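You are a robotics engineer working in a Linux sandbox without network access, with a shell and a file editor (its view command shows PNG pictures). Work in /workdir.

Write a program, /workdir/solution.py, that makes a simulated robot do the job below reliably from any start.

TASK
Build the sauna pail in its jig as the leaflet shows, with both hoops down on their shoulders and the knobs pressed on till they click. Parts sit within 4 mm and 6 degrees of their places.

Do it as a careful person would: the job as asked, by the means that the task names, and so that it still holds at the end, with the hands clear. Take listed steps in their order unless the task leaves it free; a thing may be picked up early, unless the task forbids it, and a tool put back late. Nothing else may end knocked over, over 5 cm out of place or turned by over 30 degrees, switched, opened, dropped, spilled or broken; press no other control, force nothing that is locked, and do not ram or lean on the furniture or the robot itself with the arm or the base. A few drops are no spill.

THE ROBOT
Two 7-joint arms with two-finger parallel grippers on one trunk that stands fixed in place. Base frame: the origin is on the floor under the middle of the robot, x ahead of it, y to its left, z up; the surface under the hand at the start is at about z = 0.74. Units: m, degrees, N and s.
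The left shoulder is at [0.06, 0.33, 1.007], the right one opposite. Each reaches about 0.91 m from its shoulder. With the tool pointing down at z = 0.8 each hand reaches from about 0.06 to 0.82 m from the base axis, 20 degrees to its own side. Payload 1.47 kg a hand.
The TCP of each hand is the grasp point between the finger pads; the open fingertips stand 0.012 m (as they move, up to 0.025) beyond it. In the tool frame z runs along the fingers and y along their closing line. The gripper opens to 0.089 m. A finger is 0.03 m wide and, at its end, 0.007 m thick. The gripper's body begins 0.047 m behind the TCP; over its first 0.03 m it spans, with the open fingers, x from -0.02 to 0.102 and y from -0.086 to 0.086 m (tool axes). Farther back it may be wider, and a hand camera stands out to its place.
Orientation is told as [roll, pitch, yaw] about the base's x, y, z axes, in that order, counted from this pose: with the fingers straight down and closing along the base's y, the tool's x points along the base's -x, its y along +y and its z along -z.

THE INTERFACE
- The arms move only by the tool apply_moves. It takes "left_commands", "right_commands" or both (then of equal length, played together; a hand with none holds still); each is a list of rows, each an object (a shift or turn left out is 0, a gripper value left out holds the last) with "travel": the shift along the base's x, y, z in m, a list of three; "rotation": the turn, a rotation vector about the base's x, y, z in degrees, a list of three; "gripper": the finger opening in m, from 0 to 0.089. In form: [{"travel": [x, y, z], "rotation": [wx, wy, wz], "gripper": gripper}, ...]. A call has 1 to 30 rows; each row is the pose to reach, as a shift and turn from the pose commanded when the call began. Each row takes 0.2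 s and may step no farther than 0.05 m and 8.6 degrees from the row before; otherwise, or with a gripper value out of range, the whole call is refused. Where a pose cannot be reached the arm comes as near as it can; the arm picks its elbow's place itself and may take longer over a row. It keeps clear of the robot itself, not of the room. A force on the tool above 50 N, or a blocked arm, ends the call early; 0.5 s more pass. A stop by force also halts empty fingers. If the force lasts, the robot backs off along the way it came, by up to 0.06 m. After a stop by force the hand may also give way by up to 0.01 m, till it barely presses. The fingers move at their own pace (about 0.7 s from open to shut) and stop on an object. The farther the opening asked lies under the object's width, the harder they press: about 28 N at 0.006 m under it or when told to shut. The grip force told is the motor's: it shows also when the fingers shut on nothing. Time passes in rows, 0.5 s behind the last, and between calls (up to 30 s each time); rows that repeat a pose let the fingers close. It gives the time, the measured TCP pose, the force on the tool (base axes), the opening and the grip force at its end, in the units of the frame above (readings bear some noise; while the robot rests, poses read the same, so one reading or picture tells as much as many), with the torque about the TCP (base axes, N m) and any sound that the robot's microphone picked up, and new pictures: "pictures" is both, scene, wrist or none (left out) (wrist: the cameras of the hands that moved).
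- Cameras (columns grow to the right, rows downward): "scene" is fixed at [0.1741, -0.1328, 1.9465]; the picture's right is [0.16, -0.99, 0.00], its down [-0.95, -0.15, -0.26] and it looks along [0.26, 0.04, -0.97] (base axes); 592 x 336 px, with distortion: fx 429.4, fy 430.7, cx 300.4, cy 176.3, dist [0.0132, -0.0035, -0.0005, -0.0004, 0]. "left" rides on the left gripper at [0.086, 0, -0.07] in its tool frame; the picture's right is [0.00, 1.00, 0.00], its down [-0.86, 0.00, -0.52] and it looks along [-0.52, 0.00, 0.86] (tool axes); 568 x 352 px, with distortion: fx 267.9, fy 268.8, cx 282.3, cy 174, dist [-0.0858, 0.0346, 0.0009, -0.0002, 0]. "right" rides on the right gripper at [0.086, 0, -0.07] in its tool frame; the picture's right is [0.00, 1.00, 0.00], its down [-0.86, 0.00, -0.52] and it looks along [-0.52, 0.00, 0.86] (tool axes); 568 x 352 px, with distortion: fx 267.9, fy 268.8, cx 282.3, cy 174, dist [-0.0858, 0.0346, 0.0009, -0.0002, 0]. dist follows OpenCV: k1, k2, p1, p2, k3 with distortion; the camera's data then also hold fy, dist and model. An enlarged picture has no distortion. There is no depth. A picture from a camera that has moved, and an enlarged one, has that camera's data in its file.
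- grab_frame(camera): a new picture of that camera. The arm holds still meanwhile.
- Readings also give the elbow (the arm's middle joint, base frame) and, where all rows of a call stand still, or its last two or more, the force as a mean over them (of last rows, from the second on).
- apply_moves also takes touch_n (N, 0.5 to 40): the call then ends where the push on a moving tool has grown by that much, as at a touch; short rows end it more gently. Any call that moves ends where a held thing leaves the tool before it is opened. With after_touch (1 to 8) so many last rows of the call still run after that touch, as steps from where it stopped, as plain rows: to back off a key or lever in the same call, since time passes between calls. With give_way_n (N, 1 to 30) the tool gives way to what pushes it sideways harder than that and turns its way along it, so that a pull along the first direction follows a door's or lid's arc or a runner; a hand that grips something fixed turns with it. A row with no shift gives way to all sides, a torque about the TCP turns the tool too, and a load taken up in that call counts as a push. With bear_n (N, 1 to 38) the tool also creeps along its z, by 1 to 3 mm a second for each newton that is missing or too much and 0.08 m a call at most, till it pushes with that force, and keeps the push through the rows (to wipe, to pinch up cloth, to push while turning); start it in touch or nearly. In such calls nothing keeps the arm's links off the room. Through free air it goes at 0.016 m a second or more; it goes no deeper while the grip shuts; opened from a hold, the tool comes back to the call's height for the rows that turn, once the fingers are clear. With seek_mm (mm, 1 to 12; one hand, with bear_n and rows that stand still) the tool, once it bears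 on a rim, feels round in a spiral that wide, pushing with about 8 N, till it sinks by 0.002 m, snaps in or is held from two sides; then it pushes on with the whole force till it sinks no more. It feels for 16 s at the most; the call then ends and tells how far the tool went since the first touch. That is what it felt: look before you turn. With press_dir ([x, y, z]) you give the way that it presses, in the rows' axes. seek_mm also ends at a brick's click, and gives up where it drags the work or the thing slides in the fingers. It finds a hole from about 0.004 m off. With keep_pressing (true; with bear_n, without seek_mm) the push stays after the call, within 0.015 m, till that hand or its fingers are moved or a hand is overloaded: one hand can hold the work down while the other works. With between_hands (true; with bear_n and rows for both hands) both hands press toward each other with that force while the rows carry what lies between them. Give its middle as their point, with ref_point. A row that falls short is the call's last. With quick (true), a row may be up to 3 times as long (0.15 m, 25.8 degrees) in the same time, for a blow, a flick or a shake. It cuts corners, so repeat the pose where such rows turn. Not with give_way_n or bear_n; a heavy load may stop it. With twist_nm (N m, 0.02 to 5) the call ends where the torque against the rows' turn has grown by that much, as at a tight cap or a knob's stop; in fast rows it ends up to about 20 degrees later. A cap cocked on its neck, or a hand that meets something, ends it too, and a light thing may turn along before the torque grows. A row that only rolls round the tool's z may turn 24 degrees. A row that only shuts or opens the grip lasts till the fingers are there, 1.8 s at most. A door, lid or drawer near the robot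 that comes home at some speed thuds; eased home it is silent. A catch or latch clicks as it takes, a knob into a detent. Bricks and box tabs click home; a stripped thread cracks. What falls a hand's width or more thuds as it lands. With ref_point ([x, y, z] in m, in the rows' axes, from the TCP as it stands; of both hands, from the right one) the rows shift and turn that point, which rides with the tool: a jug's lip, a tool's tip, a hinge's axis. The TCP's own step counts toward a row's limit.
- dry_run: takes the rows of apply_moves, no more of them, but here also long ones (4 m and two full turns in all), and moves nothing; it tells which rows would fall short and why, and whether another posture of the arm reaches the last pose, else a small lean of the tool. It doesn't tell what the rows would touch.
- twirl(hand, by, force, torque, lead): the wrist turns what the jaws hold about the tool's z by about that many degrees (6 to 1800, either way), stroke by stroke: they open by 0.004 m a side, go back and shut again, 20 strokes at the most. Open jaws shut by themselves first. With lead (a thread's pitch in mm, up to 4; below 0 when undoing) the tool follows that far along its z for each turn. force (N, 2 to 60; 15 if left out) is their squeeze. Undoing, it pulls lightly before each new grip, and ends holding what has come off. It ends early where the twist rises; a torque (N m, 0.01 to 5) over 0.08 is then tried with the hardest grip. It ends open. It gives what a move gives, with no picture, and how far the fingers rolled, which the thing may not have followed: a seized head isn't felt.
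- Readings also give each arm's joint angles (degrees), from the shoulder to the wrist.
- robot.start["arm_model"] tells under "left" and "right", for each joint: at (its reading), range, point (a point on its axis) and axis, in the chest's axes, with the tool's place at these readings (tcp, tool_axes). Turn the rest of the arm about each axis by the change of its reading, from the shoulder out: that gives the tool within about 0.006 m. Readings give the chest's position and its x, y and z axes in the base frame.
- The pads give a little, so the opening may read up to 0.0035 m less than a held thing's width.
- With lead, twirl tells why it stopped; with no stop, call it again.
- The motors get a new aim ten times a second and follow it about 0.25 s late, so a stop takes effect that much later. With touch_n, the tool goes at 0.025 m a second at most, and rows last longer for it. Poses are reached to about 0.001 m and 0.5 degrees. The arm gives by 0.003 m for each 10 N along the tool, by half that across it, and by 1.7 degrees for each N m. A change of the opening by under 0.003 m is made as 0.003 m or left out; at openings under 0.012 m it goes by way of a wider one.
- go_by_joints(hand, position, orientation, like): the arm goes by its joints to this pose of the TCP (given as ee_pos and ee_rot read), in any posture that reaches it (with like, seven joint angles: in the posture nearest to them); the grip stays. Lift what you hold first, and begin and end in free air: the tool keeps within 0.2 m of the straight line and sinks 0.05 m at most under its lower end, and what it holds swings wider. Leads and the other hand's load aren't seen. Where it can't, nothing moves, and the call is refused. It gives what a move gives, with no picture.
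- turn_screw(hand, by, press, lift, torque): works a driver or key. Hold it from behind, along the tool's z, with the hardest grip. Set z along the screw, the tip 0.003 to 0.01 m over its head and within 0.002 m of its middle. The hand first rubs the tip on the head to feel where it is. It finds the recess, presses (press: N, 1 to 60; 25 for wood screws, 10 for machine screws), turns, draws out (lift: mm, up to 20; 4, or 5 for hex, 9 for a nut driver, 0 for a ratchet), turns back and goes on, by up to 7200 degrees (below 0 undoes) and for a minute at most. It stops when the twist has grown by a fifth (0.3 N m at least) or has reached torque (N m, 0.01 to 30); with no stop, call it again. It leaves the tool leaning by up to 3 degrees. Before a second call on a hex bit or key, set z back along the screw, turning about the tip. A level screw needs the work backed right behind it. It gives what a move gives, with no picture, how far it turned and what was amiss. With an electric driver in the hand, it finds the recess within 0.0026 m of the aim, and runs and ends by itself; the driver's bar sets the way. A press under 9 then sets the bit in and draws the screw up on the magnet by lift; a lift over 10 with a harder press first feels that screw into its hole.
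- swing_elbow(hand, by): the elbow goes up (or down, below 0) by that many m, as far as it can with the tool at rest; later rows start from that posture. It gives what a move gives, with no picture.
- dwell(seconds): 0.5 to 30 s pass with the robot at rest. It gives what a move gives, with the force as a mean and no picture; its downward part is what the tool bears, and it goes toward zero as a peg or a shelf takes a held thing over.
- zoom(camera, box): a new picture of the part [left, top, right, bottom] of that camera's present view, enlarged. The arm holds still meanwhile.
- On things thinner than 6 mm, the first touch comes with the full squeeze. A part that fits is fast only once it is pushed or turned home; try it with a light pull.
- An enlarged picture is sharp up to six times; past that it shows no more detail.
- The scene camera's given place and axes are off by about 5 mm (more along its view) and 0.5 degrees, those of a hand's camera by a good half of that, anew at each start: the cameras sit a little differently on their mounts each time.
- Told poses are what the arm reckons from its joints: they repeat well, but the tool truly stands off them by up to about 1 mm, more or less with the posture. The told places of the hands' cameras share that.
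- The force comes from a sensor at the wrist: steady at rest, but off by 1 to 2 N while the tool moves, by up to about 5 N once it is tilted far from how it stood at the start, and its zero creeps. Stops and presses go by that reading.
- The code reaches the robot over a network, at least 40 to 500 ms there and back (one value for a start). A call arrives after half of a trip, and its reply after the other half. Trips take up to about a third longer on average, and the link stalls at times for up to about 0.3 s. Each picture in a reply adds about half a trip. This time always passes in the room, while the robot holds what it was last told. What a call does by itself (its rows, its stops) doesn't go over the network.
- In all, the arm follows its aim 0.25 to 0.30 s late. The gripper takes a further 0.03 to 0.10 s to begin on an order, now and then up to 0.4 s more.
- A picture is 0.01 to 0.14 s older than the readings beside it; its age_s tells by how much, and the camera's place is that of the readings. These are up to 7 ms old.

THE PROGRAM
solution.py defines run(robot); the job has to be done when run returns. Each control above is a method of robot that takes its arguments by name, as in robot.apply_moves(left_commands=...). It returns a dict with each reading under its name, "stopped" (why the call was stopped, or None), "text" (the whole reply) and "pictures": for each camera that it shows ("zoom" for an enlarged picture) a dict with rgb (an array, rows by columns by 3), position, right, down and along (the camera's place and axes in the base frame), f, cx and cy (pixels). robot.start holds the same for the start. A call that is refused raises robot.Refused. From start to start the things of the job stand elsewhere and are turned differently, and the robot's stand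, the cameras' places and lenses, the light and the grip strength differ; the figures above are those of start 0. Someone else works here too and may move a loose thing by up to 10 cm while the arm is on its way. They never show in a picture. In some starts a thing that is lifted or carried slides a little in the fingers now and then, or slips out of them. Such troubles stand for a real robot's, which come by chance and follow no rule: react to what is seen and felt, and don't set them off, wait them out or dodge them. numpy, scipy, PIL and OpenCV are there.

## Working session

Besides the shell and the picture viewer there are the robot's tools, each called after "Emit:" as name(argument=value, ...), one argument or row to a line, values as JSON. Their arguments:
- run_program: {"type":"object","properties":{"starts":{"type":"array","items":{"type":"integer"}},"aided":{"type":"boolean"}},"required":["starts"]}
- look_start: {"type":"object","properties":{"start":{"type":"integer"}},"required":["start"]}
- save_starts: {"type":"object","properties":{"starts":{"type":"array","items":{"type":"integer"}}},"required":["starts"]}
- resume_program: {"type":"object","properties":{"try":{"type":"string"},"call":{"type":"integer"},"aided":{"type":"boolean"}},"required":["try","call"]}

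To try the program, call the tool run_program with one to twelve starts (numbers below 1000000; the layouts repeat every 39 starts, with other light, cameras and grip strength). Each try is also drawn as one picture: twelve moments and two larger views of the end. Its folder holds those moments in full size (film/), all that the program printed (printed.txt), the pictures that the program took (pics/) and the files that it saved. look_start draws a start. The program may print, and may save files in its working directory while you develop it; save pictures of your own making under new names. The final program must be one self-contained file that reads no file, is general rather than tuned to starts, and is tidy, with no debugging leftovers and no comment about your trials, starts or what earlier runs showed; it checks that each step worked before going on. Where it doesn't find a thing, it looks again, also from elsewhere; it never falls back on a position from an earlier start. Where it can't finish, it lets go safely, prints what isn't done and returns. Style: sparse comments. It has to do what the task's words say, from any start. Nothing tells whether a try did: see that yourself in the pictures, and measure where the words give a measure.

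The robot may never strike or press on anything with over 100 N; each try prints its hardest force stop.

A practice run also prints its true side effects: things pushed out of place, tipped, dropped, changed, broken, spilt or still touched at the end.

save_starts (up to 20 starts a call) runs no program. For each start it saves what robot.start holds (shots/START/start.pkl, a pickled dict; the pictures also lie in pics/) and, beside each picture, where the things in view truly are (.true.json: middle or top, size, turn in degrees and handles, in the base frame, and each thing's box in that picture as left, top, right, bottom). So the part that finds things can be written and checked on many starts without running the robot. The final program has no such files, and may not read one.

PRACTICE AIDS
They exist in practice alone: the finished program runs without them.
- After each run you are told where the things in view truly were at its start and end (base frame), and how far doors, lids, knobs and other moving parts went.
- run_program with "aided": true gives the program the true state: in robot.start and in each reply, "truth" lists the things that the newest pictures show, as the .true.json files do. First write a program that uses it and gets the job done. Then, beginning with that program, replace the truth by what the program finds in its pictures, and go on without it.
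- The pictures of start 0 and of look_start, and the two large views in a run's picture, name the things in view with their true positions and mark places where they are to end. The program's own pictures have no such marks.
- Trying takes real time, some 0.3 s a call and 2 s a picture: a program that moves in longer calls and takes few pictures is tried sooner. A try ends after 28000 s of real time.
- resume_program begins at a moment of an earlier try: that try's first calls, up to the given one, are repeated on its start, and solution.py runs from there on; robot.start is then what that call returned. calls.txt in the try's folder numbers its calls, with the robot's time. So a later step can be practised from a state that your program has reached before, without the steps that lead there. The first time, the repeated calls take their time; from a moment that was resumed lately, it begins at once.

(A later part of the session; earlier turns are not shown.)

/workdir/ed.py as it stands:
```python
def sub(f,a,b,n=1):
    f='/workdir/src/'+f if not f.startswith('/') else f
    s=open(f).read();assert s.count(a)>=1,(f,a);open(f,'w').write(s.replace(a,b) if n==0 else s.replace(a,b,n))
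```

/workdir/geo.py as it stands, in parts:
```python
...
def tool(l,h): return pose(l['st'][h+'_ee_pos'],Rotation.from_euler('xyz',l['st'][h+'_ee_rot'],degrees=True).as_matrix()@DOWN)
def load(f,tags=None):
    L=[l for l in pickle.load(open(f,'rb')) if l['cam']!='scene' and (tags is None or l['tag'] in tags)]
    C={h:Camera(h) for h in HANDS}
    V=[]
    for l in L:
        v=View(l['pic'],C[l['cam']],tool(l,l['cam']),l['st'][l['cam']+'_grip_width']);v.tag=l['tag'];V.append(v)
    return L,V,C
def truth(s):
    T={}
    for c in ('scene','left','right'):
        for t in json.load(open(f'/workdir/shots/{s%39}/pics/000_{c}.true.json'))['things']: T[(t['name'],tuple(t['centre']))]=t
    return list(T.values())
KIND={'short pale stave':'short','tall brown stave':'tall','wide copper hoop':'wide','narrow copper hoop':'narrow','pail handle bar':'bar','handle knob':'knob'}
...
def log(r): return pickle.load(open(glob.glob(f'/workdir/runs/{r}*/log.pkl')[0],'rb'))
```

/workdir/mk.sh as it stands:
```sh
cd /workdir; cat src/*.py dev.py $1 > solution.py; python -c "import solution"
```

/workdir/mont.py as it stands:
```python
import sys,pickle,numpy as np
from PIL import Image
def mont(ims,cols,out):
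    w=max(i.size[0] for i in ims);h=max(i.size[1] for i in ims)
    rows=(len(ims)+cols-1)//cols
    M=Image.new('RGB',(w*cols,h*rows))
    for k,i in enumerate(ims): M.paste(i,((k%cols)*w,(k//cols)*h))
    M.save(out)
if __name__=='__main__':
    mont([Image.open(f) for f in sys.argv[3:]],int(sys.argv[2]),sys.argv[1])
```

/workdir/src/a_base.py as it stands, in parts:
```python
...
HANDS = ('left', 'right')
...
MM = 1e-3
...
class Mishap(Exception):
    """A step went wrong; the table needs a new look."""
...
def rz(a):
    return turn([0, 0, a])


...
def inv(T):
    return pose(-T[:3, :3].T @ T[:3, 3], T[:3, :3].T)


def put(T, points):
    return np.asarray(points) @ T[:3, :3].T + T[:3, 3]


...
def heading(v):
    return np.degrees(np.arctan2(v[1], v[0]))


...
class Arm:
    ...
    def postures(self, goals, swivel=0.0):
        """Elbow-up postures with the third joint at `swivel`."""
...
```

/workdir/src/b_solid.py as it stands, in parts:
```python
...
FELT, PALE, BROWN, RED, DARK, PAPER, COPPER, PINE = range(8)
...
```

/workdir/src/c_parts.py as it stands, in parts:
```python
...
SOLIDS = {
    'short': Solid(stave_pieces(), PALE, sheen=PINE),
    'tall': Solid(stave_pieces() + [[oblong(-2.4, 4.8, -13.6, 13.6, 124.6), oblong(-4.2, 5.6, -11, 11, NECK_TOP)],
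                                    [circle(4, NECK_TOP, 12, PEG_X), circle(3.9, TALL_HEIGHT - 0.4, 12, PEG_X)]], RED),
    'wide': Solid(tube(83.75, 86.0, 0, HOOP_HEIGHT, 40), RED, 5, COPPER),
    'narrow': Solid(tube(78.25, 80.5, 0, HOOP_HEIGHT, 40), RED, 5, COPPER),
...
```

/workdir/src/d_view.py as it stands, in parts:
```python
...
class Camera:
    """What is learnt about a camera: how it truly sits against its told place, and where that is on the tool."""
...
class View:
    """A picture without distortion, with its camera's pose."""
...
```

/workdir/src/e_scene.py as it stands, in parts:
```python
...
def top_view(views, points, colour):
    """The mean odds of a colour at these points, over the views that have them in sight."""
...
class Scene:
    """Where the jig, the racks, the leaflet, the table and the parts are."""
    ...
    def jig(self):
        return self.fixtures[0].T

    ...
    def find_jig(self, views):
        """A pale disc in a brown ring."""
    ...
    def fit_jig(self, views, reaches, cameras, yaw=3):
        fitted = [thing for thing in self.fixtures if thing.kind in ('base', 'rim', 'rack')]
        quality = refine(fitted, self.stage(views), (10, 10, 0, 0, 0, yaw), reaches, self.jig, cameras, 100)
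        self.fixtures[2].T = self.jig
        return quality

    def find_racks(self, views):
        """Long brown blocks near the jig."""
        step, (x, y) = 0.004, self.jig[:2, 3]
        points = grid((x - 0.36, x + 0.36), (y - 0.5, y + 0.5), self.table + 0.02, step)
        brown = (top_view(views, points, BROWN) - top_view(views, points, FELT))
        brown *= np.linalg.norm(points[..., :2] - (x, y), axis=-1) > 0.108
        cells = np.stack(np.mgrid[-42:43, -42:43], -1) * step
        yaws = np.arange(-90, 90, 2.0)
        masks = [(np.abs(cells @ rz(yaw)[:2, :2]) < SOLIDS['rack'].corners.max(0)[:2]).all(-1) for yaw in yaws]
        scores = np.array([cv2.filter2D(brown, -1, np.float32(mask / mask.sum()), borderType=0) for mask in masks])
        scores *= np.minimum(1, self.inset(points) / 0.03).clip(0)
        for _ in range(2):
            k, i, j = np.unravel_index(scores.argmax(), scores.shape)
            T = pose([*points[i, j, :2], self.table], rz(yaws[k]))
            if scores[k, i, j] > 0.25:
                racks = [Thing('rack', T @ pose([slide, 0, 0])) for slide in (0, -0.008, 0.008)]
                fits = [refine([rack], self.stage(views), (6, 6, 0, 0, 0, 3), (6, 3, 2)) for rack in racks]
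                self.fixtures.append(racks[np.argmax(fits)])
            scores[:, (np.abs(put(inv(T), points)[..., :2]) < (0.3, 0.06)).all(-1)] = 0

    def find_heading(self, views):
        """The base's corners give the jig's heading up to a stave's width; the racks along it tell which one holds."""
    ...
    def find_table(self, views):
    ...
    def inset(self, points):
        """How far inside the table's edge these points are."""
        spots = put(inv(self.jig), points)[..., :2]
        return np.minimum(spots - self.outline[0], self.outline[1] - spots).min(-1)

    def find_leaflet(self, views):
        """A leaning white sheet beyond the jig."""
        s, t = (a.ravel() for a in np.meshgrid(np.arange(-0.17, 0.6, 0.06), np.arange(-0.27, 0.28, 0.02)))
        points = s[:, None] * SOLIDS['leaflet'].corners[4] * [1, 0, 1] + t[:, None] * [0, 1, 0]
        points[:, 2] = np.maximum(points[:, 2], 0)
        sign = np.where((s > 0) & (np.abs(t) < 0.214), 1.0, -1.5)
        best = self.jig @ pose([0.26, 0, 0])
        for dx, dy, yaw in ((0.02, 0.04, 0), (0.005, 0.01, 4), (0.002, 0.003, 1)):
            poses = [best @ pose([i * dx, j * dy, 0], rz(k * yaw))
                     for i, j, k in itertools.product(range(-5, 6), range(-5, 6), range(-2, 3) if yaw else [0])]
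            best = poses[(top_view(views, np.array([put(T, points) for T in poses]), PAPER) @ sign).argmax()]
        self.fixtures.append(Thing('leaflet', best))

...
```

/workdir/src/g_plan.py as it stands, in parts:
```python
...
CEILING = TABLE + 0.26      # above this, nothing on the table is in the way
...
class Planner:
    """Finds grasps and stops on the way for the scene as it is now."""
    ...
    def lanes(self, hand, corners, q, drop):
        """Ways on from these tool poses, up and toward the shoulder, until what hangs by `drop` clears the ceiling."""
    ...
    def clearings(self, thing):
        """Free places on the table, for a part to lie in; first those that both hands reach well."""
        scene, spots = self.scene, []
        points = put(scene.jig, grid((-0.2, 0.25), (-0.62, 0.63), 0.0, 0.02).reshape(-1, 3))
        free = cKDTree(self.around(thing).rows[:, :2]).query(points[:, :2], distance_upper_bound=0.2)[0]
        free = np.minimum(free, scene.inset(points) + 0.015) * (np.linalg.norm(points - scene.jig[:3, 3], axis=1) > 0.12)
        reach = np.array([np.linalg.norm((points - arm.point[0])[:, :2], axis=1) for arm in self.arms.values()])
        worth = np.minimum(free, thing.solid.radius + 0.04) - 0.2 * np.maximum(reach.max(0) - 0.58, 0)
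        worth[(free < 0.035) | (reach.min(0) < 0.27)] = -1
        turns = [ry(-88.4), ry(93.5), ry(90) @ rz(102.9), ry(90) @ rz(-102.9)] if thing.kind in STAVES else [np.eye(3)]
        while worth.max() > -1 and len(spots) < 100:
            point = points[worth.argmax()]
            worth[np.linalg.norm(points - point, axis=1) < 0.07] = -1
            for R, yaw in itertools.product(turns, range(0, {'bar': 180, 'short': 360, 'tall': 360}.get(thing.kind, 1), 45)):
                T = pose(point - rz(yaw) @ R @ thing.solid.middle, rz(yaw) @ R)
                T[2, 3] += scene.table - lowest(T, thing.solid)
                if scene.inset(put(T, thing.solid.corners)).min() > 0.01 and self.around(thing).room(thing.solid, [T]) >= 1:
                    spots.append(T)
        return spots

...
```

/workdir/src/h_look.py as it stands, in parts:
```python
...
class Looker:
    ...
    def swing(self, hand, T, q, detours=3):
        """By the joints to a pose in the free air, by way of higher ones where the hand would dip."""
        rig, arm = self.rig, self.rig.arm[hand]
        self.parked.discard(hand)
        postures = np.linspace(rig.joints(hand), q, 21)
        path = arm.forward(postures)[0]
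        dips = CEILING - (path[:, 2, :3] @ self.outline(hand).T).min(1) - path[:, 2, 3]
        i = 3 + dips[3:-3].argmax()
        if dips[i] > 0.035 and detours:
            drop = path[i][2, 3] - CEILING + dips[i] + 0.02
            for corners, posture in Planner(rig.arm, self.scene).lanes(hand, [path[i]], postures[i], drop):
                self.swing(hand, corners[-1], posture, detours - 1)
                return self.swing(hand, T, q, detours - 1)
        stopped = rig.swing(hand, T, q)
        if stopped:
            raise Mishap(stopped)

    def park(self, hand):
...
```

View /workdir/v/a.png

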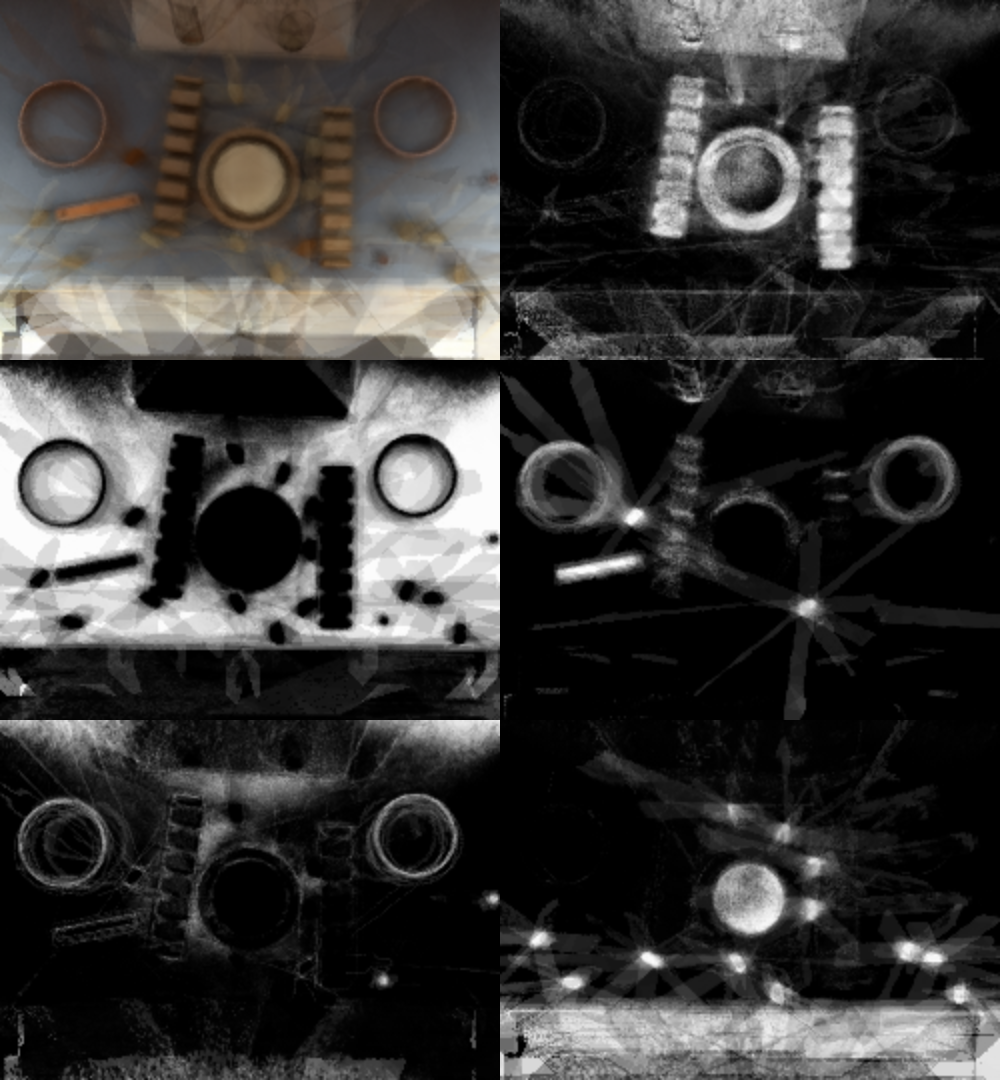

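```bash
cd /workdir && python - <<'E'
from geo import *
print({t['name'] for t in truth(4)})
for t in truth(4):
    if t['name'] not in KIND: print(t)
for s in range(39):
    T=truth(s);j=[t for t in T if 'jig' in t['name']]
    print(s,[(t['name'][:8],np.round(np.array(t['centre'][:2])-j[0]['centre'][:2],3).tolist(),round(t.get('yaw',0))) for t in T if t['name'] not in KIND and 'base' not in t['name']]) if s<6 else None
E
ls runs | tr '\n' ' '; cat t5.py; cat both.sh
```

```text
{'narrow copper hoop', 'wide copper hoop', 'tall brown stave', 'short pale stave'}
0 []
1 []
2 []
3 []
4 []
5 []
002_start1 004_start3 005_start3 006_start3 007_start3 008_start1 008_start16 008_start27 008_start5 009_start1 009_start12 009_start13 009_start16 009_start25 009_start27 009_start32 009_start33 009_start4 009_start5 010_start3 011_start3 011_start6 012_start3 013_start3 014_start3 015_start3 016_start3 017_start3 018_start3 019_start3 020_start3 021_start43 021_start45 021_start46 021_start47 021_start48 021_start53 022_start54 022_start58 022_start59 022_start60 022_start61 022_start82 022_start86 022_start92 exec(open('geo.py').read())
def detect(f,s,show=None,quiet=True):
    L,V,C=load(f,('over','survey','jig'));S=Scene();t0=time.time()
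    ov=[v for v in V if v.tag=='over'];sv=[v for v in V if v.tag=='survey'];cv=[v for v in V if v.tag!='over']
    assert S.find_jig(ov)
    cams=list(C.values());jv=[v for v in V if v.tag=='jig']
    S.fit_jig(jv,(6,4,3),cams,0);S.find_table(sv);S.find_racks(sv);S.find_heading(jv)
    S.fit_jig(cv,(3,2,1.5),cams)
    for r in S.fixtures[3:]: refine([r],S.stage(sv),(3,3,0,0,0,2),(2,1.5))
    S.fit_jig(cv,(1.5,1),cams);t1=time.time()
    S.find_leaflet(sv);t2=time.time()
    print('yaw',round(heading(S.jig[:,0]),2),[(((inv(S.jig)@r.T)[:2,3]/MM).round(1).tolist(),round(float(heading(r.T[:,0])),1)) for r in S.fixtures[3:-1]])
    if quiet:
        import io,contextlib
        with contextlib.redirect_stdout(io.StringIO()) as o: S.find_parts(sv)
        for l in o.getvalue().splitlines():
            if 'surplus' in l: print('  ',l)
    else: S.find_parts(sv)
    t3=time.time()
    S.fit_jig(cv,(1.5,1),list(C.values()))
    lf=inv(S.jig)@S.fixtures[-1].T
    print(s,'t',np.diff([t0,t1,t2,t3]).round(1),'jig',(S.jig[:3,3]/MM).round(1),'leaf',(lf[:2,3]/MM).round(),round(heading(lf[:,0])),'edge',round(float(S.inset(S.jig[:3,3])),3),'missing',S.missing())
    errs=[]
    for t in truth(s):
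        k=KIND[t['name']];c=[x for x in S.loose if x.kind==k]
        if not c: continue
        x=min(c,key=lambda x:np.linalg.norm(x.middle-t['centre']));d=np.linalg.norm(x.middle-t['centre'])/MM
        dy=wrap(heading(x.T[:,0])-t['yaw']) if k in STAVES and t['tilt']==0 else 0
        if d>3 or abs(dy)>3 or abs(tilt(x.T)-t['tilt'])>2.5: print('   BAD',k,t['centre'],t['yaw'],t['tilt'],'d',round(d,1),'dyaw',round(dy),'tilt',round(tilt(x.T),1))
        errs.append((d,abs(dy)))
    print('   median err',np.median(errs,0).round(2),[ (x.kind,round(tilt(x.T))) for x in S.loose if tilt(x.T)>0.5],'min q',np.sort([x.quality for x in S.loose])[:3].round(2),'cover',np.sort([x.cover for x in S.loose])[:3].round(2))
    if show: mont([draw(v,S.things,1.5) for v in S.stage([sv[i] for i in show])],2,'v/a.png')
    return S,V,C
if __name__=='__main__':
    for s in map(int,sys.argv[1:]): detect(glob.glob(f'runs/009_start{s}/log.pkl')[0],s,(0,4,5,8,12,13) if len(sys.argv)==2 else None,len(sys.argv)>2)
(OMP_NUM_THREADS=1 python t5.py 12 32 16 5 1 > /tmp/o1 2>&1 &  OMP_NUM_THREADS=1 python t5.py 13 27 4 25 33 > /tmp/o2 2>&1; wait; cat /tmp/o1 /tmp/o2)
```

```bash
cd /workdir && cat > c3.py <<'E'
from geo import *
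def first_survey(r):
    L=log(r)
    if L[0]['tag']:
        _,V,C=load(f'runs/{r}/log.pkl',('over','survey','jig'))
        return [v for v in V if v.tag=='over'],[v for v in V if v.tag=='survey'],[v for v in V if v.tag=='jig'],C
    C={h:Camera(h) for h in HANDS};V=[]
    for l in L:
        if l['state']: break
        V.append(View(l['pic'],C[l['cam']],tool(l,l['cam']),l['st'][l['cam']+'_grip_width']));V[-1].z='dist' not in l['pic']
    k=[i for i,v in enumerate(V) if v.z][0]-1
    return V[:k],[v for v in V[k:] if not v.z],[v for v in V[k:] if v.z],C
def fixtures(r):
    ov,sv,jv,C=first_survey(r);S=Scene();cams=list(C.values())
    assert S.find_jig(ov)
    S.fit_jig(jv,(6,4,3),cams,0);S.find_table(sv);S.find_racks(sv);S.find_heading(jv);S.find_leaflet(sv)
    lf=inv(S.jig)@S.fixtures[-1].T
    print(r,len(sv),'yaw',round(heading(S.jig[:,0]),1),[(((inv(S.jig)@r.T)[:2,3]/MM).round().tolist(),round(float(heading(r.T[:,0])))) for r in S.fixtures[3:-1]],'leaf',(lf[:2,3]/MM).round(),round(heading(lf[:,0])),np.round(S.outline,2).ravel())
    return S,sv,jv,C
RUNS=[os.path.basename(p) for p in sorted(glob.glob('runs/009*')+glob.glob('runs/02[12]*'))]
if __name__=='__main__':
    for r in RUNS[int(sys.argv[1])::2]: fixtures(r)
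E
cat > par.sh <<'E'
(OMP_NUM_THREADS=1 python $1 0 $2 > /tmp/o1 2>&1 &  OMP_NUM_THREADS=1 python $1 1 $2 > /tmp/o2 2>&1; wait; cat /tmp/o1 /tmp/o2)
E
sh par.sh c3.py
```

```text
Traceback (most recent call last):
  File "/workdir/c3.py", line 22, in <module>
    for r in RUNS[int(sys.argv[1])::2]: fixtures(r)
                                        ~~~~~~~~^^^
  File "/workdir/c3.py", line 14, in fixtures
    ov,sv,jv,C=first_survey(r);S=Scene();cams=list(C.values())
               ~~~~~~~~~~~~^^^
  File "/workdir/c3.py", line 9, in first_survey
    if l['state']: break
       ~^^^^^^^^^
KeyError: 'state'
Traceback (most recent call last):
  File "/workdir/c3.py", line 22, in <module>
    for r in RUNS[int(sys.argv[1])::2]: fixtures(r)
                                        ~~~~~~~~^^^
  File "/workdir/c3.py", line 14, in fixtures
    ov,sv,jv,C=first_survey(r);S=Scene();cams=list(C.values())
               ~~~~~~~~~~~~^^^
  File "/workdir/c3.py", line 9, in first_survey
    if l['state']: break
       ~^^^^^^^^^
KeyError: 'state'
```

```bash
cd /workdir && sed -i "s/if L\[0\]\['tag'\]:/if r.startswith('009'):/" c3.py && sh par.sh c3.py
```

```text
009_start1 16 yaw 0.3 [([-15.0, -175.0], 0), ([-14.0, 176.0], 0)] leaf [225. -13.] -1 [-0.21 -0.69  0.43  0.69]
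009_start13 16 yaw -0.1 [([-15.0, -175.0], 0), ([-15.0, 175.0], 0)] leaf [252. -40.] 3 [-0.21 -0.7   0.46  0.69]
009_start25 16 yaw -0.0 [([-43.0, -150.0], 1), ([-15.0, 175.0], 0)] leaf [239.  26.] -9 [-0.22 -0.69  0.46  0.69]
009_start32 16 yaw 0.2 [([-36.0, 156.0], 5), ([-16.0, -175.0], 0)] leaf [228.  17.] 4 [-0.21 -0.69  0.47  0.69]
009_start4 16 yaw -0.3 [([45.0, 143.0], -8), ([-15.0, -175.0], 0)] leaf [261.  17.] -3 [-0.21 -0.7   0.46  0.69]
021_start43 16 yaw 0.0 [([46.0, 143.0], -8), ([-15.0, -175.0], 0)] leaf [267. 154.] -2 [-0.21 -0.7   0.37  0.69]
021_start46 16 yaw -0.1 [([-29.0, -158.0], -3), ([-25.0, 189.0], 2)] leaf [253.  27.] 5 [-0.21 -0.69  0.46  0.69]
021_start48 16 yaw 0.1 [([45.0, 176.0], 5), ([-16.0, -175.0], 0)] leaf [247. -64.] -1 [-0.21 -0.7   0.46  0.69]
022_start54 16 yaw -0.0 [([-35.0, 179.0], 0), ([-15.0, -175.0], 0)] leaf [258.  10.] 2 [-0.21 -0.69  0.46  0.68]
022_start59 16 yaw 0.0 [([-14.0, 175.0], 0), ([-34.0, -219.0], 3)] leaf [237.  50.] -2 [-0.21 -0.7   0.46  0.69]
022_start61 16 yaw -0.0 [([-15.0, -175.0], 0), ([-15.0, 175.0], 0)] leaf [250. -94.] -1 [-0.22 -0.69  0.46  0.7 ]
022_start86 16 yaw -0.1 [([-15.0, 176.0], 0), ([-15.0, -175.0], 0)] leaf [234. 125.] -10 [-0.21 -0.69  0.46  0.69]
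009_start12 16 yaw 0.1 [([-15.0, 176.0], 0), ([-15.0, -176.0], 0)] leaf [239.  65.] -4 [-0.21 -0.69  0.47  0.7 ]
009_start16 16 yaw -0.0 [([-15.0, 176.0], 0), ([-15.0, -175.0], 0)] leaf [208. 103.] 0 [-0.21 -0.69  0.46  0.69]
009_start27 16 yaw -0.3 [([-15.0, 176.0], 0), ([-14.0, -175.0], 0)] leaf [225. -80.] 5 [-0.22 -0.69  0.42  0.69]
009_start33 16 yaw -0.0 [([-10.0, 171.0], 1), ([-15.0, -175.0], 0)] leaf [ 240. -127.] 0 [-0.21 -0.7   0.46  0.7 ]
009_start5 16 yaw 0.1 [([-15.0, 175.0], 0), ([-15.0, -176.0], 0)] leaf [240.  80.] -7 [-0.21 -0.69  0.46  0.7 ]
021_start45 16 yaw -0.2 [([-16.0, 175.0], 0), ([-14.0, -175.0], 0)] leaf [253.  40.] 0 [-0.22 -0.7   0.46  0.69]
021_start47 16 yaw -0.0 [([-15.0, 175.0], 0), ([-15.0, -175.0], 0)] leaf [234. 126.] -10 [-0.21 -0.69  0.45  0.69]
021_start53 16 yaw 0.0 [([-15.0, 175.0], 0), ([-16.0, -176.0], 0)] leaf [251.  78.] 3 [-0.21 -0.7   0.46  0.69]
022_start58 16 yaw -0.2 [([-15.0, -175.0], 0), ([-15.0, 176.0], 0)] leaf [258.  10.] -2 [-0.21 -0.7   0.45  0.69]
022_start60 16 yaw -0.0 [([-39.0, 156.0], -6), ([-15.0, -175.0], 0)] leaf [258. -70.] 3 [-0.21 -0.7   0.46  0.69]
022_start82 16 yaw -0.6 [([-14.0, -174.0], 0), ([45.0, 143.0], -9)] leaf [268. 133.] -3 [-0.21 -0.69  0.36  0.69]
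022_start92 16 yaw -0.0 [([-15.0, 175.0], 0), ([-15.0, -175.0], 0)] leaf [254.  80.] 3 [-0.21 -0.7   0.46  0.69]
```

```bash
cd /workdir && python - <<'E'
from ed import sub
sub('e_scene.py','''        """Long brown blocks near the jig."""''','''        """Long brown blocks near the jig, with felt around them."""''')
sub('e_scene.py','''        cells = np.stack(np.mgrid[-42:43, -42:43], -1) * step
        yaws = np.arange(-90, 90, 2.0)
        masks = [(np.abs(cells @ rz(yaw)[:2, :2]) < SOLIDS['rack'].corners.max(0)[:2]).all(-1) for yaw in yaws]
        scores = np.array([cv2.filter2D(brown, -1, np.float32(mask / mask.sum()), borderType=0) for mask in masks])
''','''        cells = np.stack(np.mgrid[-48:49, -48:49], -1) * step
        yaws, scores = np.arange(-90, 90, 2.0), []
        for yaw in yaws:
            out = (np.abs(cells @ rz(yaw)[:2, :2]) - SOLIDS['rack'].corners.max(0)[:2]).max(-1)
            block, border = (mask / mask.sum() for mask in (out < 0, (out > 0.004) & (out < 0.025)))
            scores.append(cv2.filter2D(brown, -1, np.float32(block - 0.7 * border), borderType=0))
        scores = np.array(scores)
''')
sub('e_scene.py','if scores[k, i, j] > 0.25:','if scores[k, i, j] > 0.45:')
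sub('e_scene.py','''            if scores[k, i, j] > 0.45:''','''            print('rack', scores[k, i, j])  # DEV
            if scores[k, i, j] > 0.45:''')
sub('e_scene.py','''            best = poses[(top_view(views, np.array([put(T, points) for T in poses]), PAPER) @ sign).argmax()]
''','''            spots = np.array([put(T, points) for T in poses])
            best = poses[((top_view(views, spots, PAPER) + top_view(views, spots, BROWN)) @ sign).argmax()]
''')
sub('e_scene.py','''A leaning white sheet beyond the jig.''','''A leaning sheet beyond the jig: white, or brownish in shade.''')
E
sh par.sh c3.py | tr '\n' ' ' | sed 's/rack /\n/g' | paste - - | cut -c1-170
```

```text
	1.182011 
1.112663 009_start1 16 yaw 0.3 [([-15.0, -175.0], 0), ([-14.0, 176.0], 0)] leaf [225. -16.] 0 [-0.21 -0.69  0.43  0.69] 	1.1843214 
1.1425525 009_start13 16 yaw -0.1 [([-15.0, -175.0], 0), ([-15.0, 175.0], 0)] leaf [250. -39.] 2 [-0.21 -0.7   0.46  0.69] 	1.1326506 
1.0813217 009_start25 16 yaw -0.0 [([-15.0, 175.0], 0), ([-43.0, -150.0], 1)] leaf [239.  24.] -8 [-0.22 -0.69  0.46  0.69] 	1.0932329 
1.0887753 009_start32 16 yaw -0.2 [([-37.0, 156.0], 5), ([-14.0, -175.0], 0)] leaf [228.  20.] 4 [-0.21 -0.69  0.47  0.69] 	1.0969403 
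1.023016 009_start4 16 yaw -0.3 [([45.0, 143.0], -8), ([-15.0, -175.0], 0)] leaf [264.  14.] -2 [-0.21 -0.7   0.46  0.69] 	1.0396734 
0.93981946 021_start43 16 yaw -0.0 [([-15.0, -175.0], 0), ([46.0, 143.0], -8)] leaf [262.  13.] -3 [-0.21 -0.7   0.37  0.69] 	1.0226007 
1.0117589 021_start46 16 yaw -0.1 [([-25.0, 189.0], 2), ([-29.0, -158.0], -3)] leaf [253.  27.] 5 [-0.21 -0.69  0.46  0.69] 	1.1018121 
1.0972097 021_start48 16 yaw 0.1 [([45.0, 176.0], 5), ([-16.0, -175.0], 0)] leaf [248. -62.] -2 [-0.21 -0.7   0.46  0.69] 	1.0971031 
0.9864155 022_start54 16 yaw -0.0 [([-36.0, 179.0], 0), ([-15.0, -175.0], 0)] leaf [256.  10.] 1 [-0.21 -0.69  0.46  0.68] 	1.0476899 
1.0329145 022_start59 16 yaw 0.0 [([-14.0, 175.0], 0), ([-34.0, -219.0], 3)] leaf [235.  50.] -3 [-0.21 -0.7   0.46  0.69] 	1.1237292 
1.0438919 022_start61 16 yaw -0.0 [([-15.0, -175.0], 0), ([-15.0, 175.0], 0)] leaf [252. -94.] 0 [-0.22 -0.69  0.46  0.7 ] 	1.1260239 
1.0406828 022_start86 16 yaw -0.2 [([-15.0, 176.0], 0), ([-15.0, -175.0], 0)] leaf [233. 116.] -9 [-0.21 -0.69  0.46  0.69] 	1.1824642 
1.0816432 009_start12 16 yaw -0.0 [([-15.0, 176.0], 0), ([-15.0, -176.0], 0)] leaf [239.  69.] -4 [-0.21 -0.69  0.47  0.7 ] 	1.1437327 
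1.022207 009_start16 16 yaw 0.1 [([-15.0, 176.0], 0), ([-16.0, -175.0], 0)] leaf [208. 103.] 0 [-0.21 -0.69  0.46  0.69] 	1.1290264 
1.0117263 009_start27 16 yaw -0.3 [([-15.0, 176.0], 0), ([-14.0, -175.0], 0)] leaf [227. -86.] 6 [-0.22 -0.69  0.42  0.69] 	1.1870008 
1.0268117 009_start33 16 yaw -0.0 [([-10.0, 171.0], 1), ([-15.0, -175.0], 0)] leaf [ 242. -124.] 0 [-0.21 -0.7   0.46  0.7 ] 	1.1595932 
0.9007017 009_start5 16 yaw 0.1 [([-15.0, 175.0], 0), ([-15.0, -176.0], 0)] leaf [238.  83.] -7 [-0.21 -0.69  0.46  0.7 ] 	1.1532649 
1.1389714 021_start45 16 yaw -0.1 [([-15.0, 175.0], 0), ([-15.0, -175.0], 0)] leaf [253.  43.] 0 [-0.22 -0.7   0.46  0.69] 	1.1160611 
1.039271 021_start47 16 yaw -0.0 [([-15.0, 175.0], 0), ([-15.0, -175.0], 0)] leaf [234. 126.] -10 [-0.21 -0.69  0.45  0.69] 	1.0923301 
1.0646762 021_start53 16 yaw -0.2 [([-16.0, 175.0], 0), ([-15.0, -176.0], 0)] leaf [250.  74.] 4 [-0.21 -0.7   0.46  0.69] 	1.102263 
1.0058391 022_start58 16 yaw -0.2 [([-15.0, -175.0], 0), ([-15.0, 176.0], 0)] leaf [256.   7.] -1 [-0.21 -0.7   0.45  0.69] 	1.1222066 
1.0913569 022_start60 16 yaw -0.0 [([-39.0, 156.0], -6), ([-15.0, -175.0], 0)] leaf [258. -70.] 3 [-0.21 -0.7   0.46  0.69] 	0.97847915 
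0.721112 022_start82 16 yaw -0.6 [([-14.0, -174.0], 0), ([45.0, 143.0], -9)] leaf [263.  20.] -3 [-0.21 -0.69  0.36  0.69] 	1.10382 
1.0618533 022_start92 16 yaw -0.0 [([-15.0, 175.0], 0), ([-15.0, -175.0], 0)] leaf [251.  79.] 2 [-0.21 -0.7   0.46  0.69] 	
```

```bash
cd /workdir && python - <<'E'
from ed import sub
sub('e_scene.py','''            print('rack', scores[k, i, j])  # DEV
''','')
sub('h_look.py','''        if dips[i] > 0.035 and detours:
            drop = path[i][2, 3] - CEILING + dips[i] + 0.02
            for corners, posture in Planner(rig.arm, self.scene).lanes(hand, [path[i]], postures[i], drop):
                self.swing(hand, corners[-1], posture, detours - 1)
                return self.swing(hand, T, q, detours - 1)
        stopped = rig.swing(hand, T, q)
        if stopped:
            raise Mishap(stopped)
''','''        if dips[i] <= 0.035 or not detours:
            clock, stopped, i = rig.now['clock'], rig.swing(hand, T, q), 10
            if not stopped:
                return
            if rig.now['clock'] > clock or not detours:
                raise Mishap(stopped)
        drop = path[i][2, 3] - CEILING + dips[i] + 0.02
        lane = next(Planner(rig.arm, self.scene).lanes(hand, [path[i]], postures[i], drop), None)
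        if lane:
            self.swing(hand, lane[0][-1], lane[1], detours - 1)
        self.swing(hand, T, q, detours - 1 if lane else 0)
''')
sub('g_plan.py','''        free = np.minimum(free, scene.inset(points) + 0.015) * (''','''        free = np.minimum(free, scene.inset(points) - 0.05) * (''')
E
sh mk.sh; python - <<'E'
import pickle
D=pickle.load(open('/workdir/runs/022_start61/marks.pkl','rb'))
print(D['start']['arm_model']['left']['range'])
E
```

```text
[[-175.0, 175.0], [-116.0, 118.0], [-175.0, 175.0], [-3.0, 181.0], [-175.0, 175.0], [-95.0, 178.0], [-175.0, 175.0]]
```

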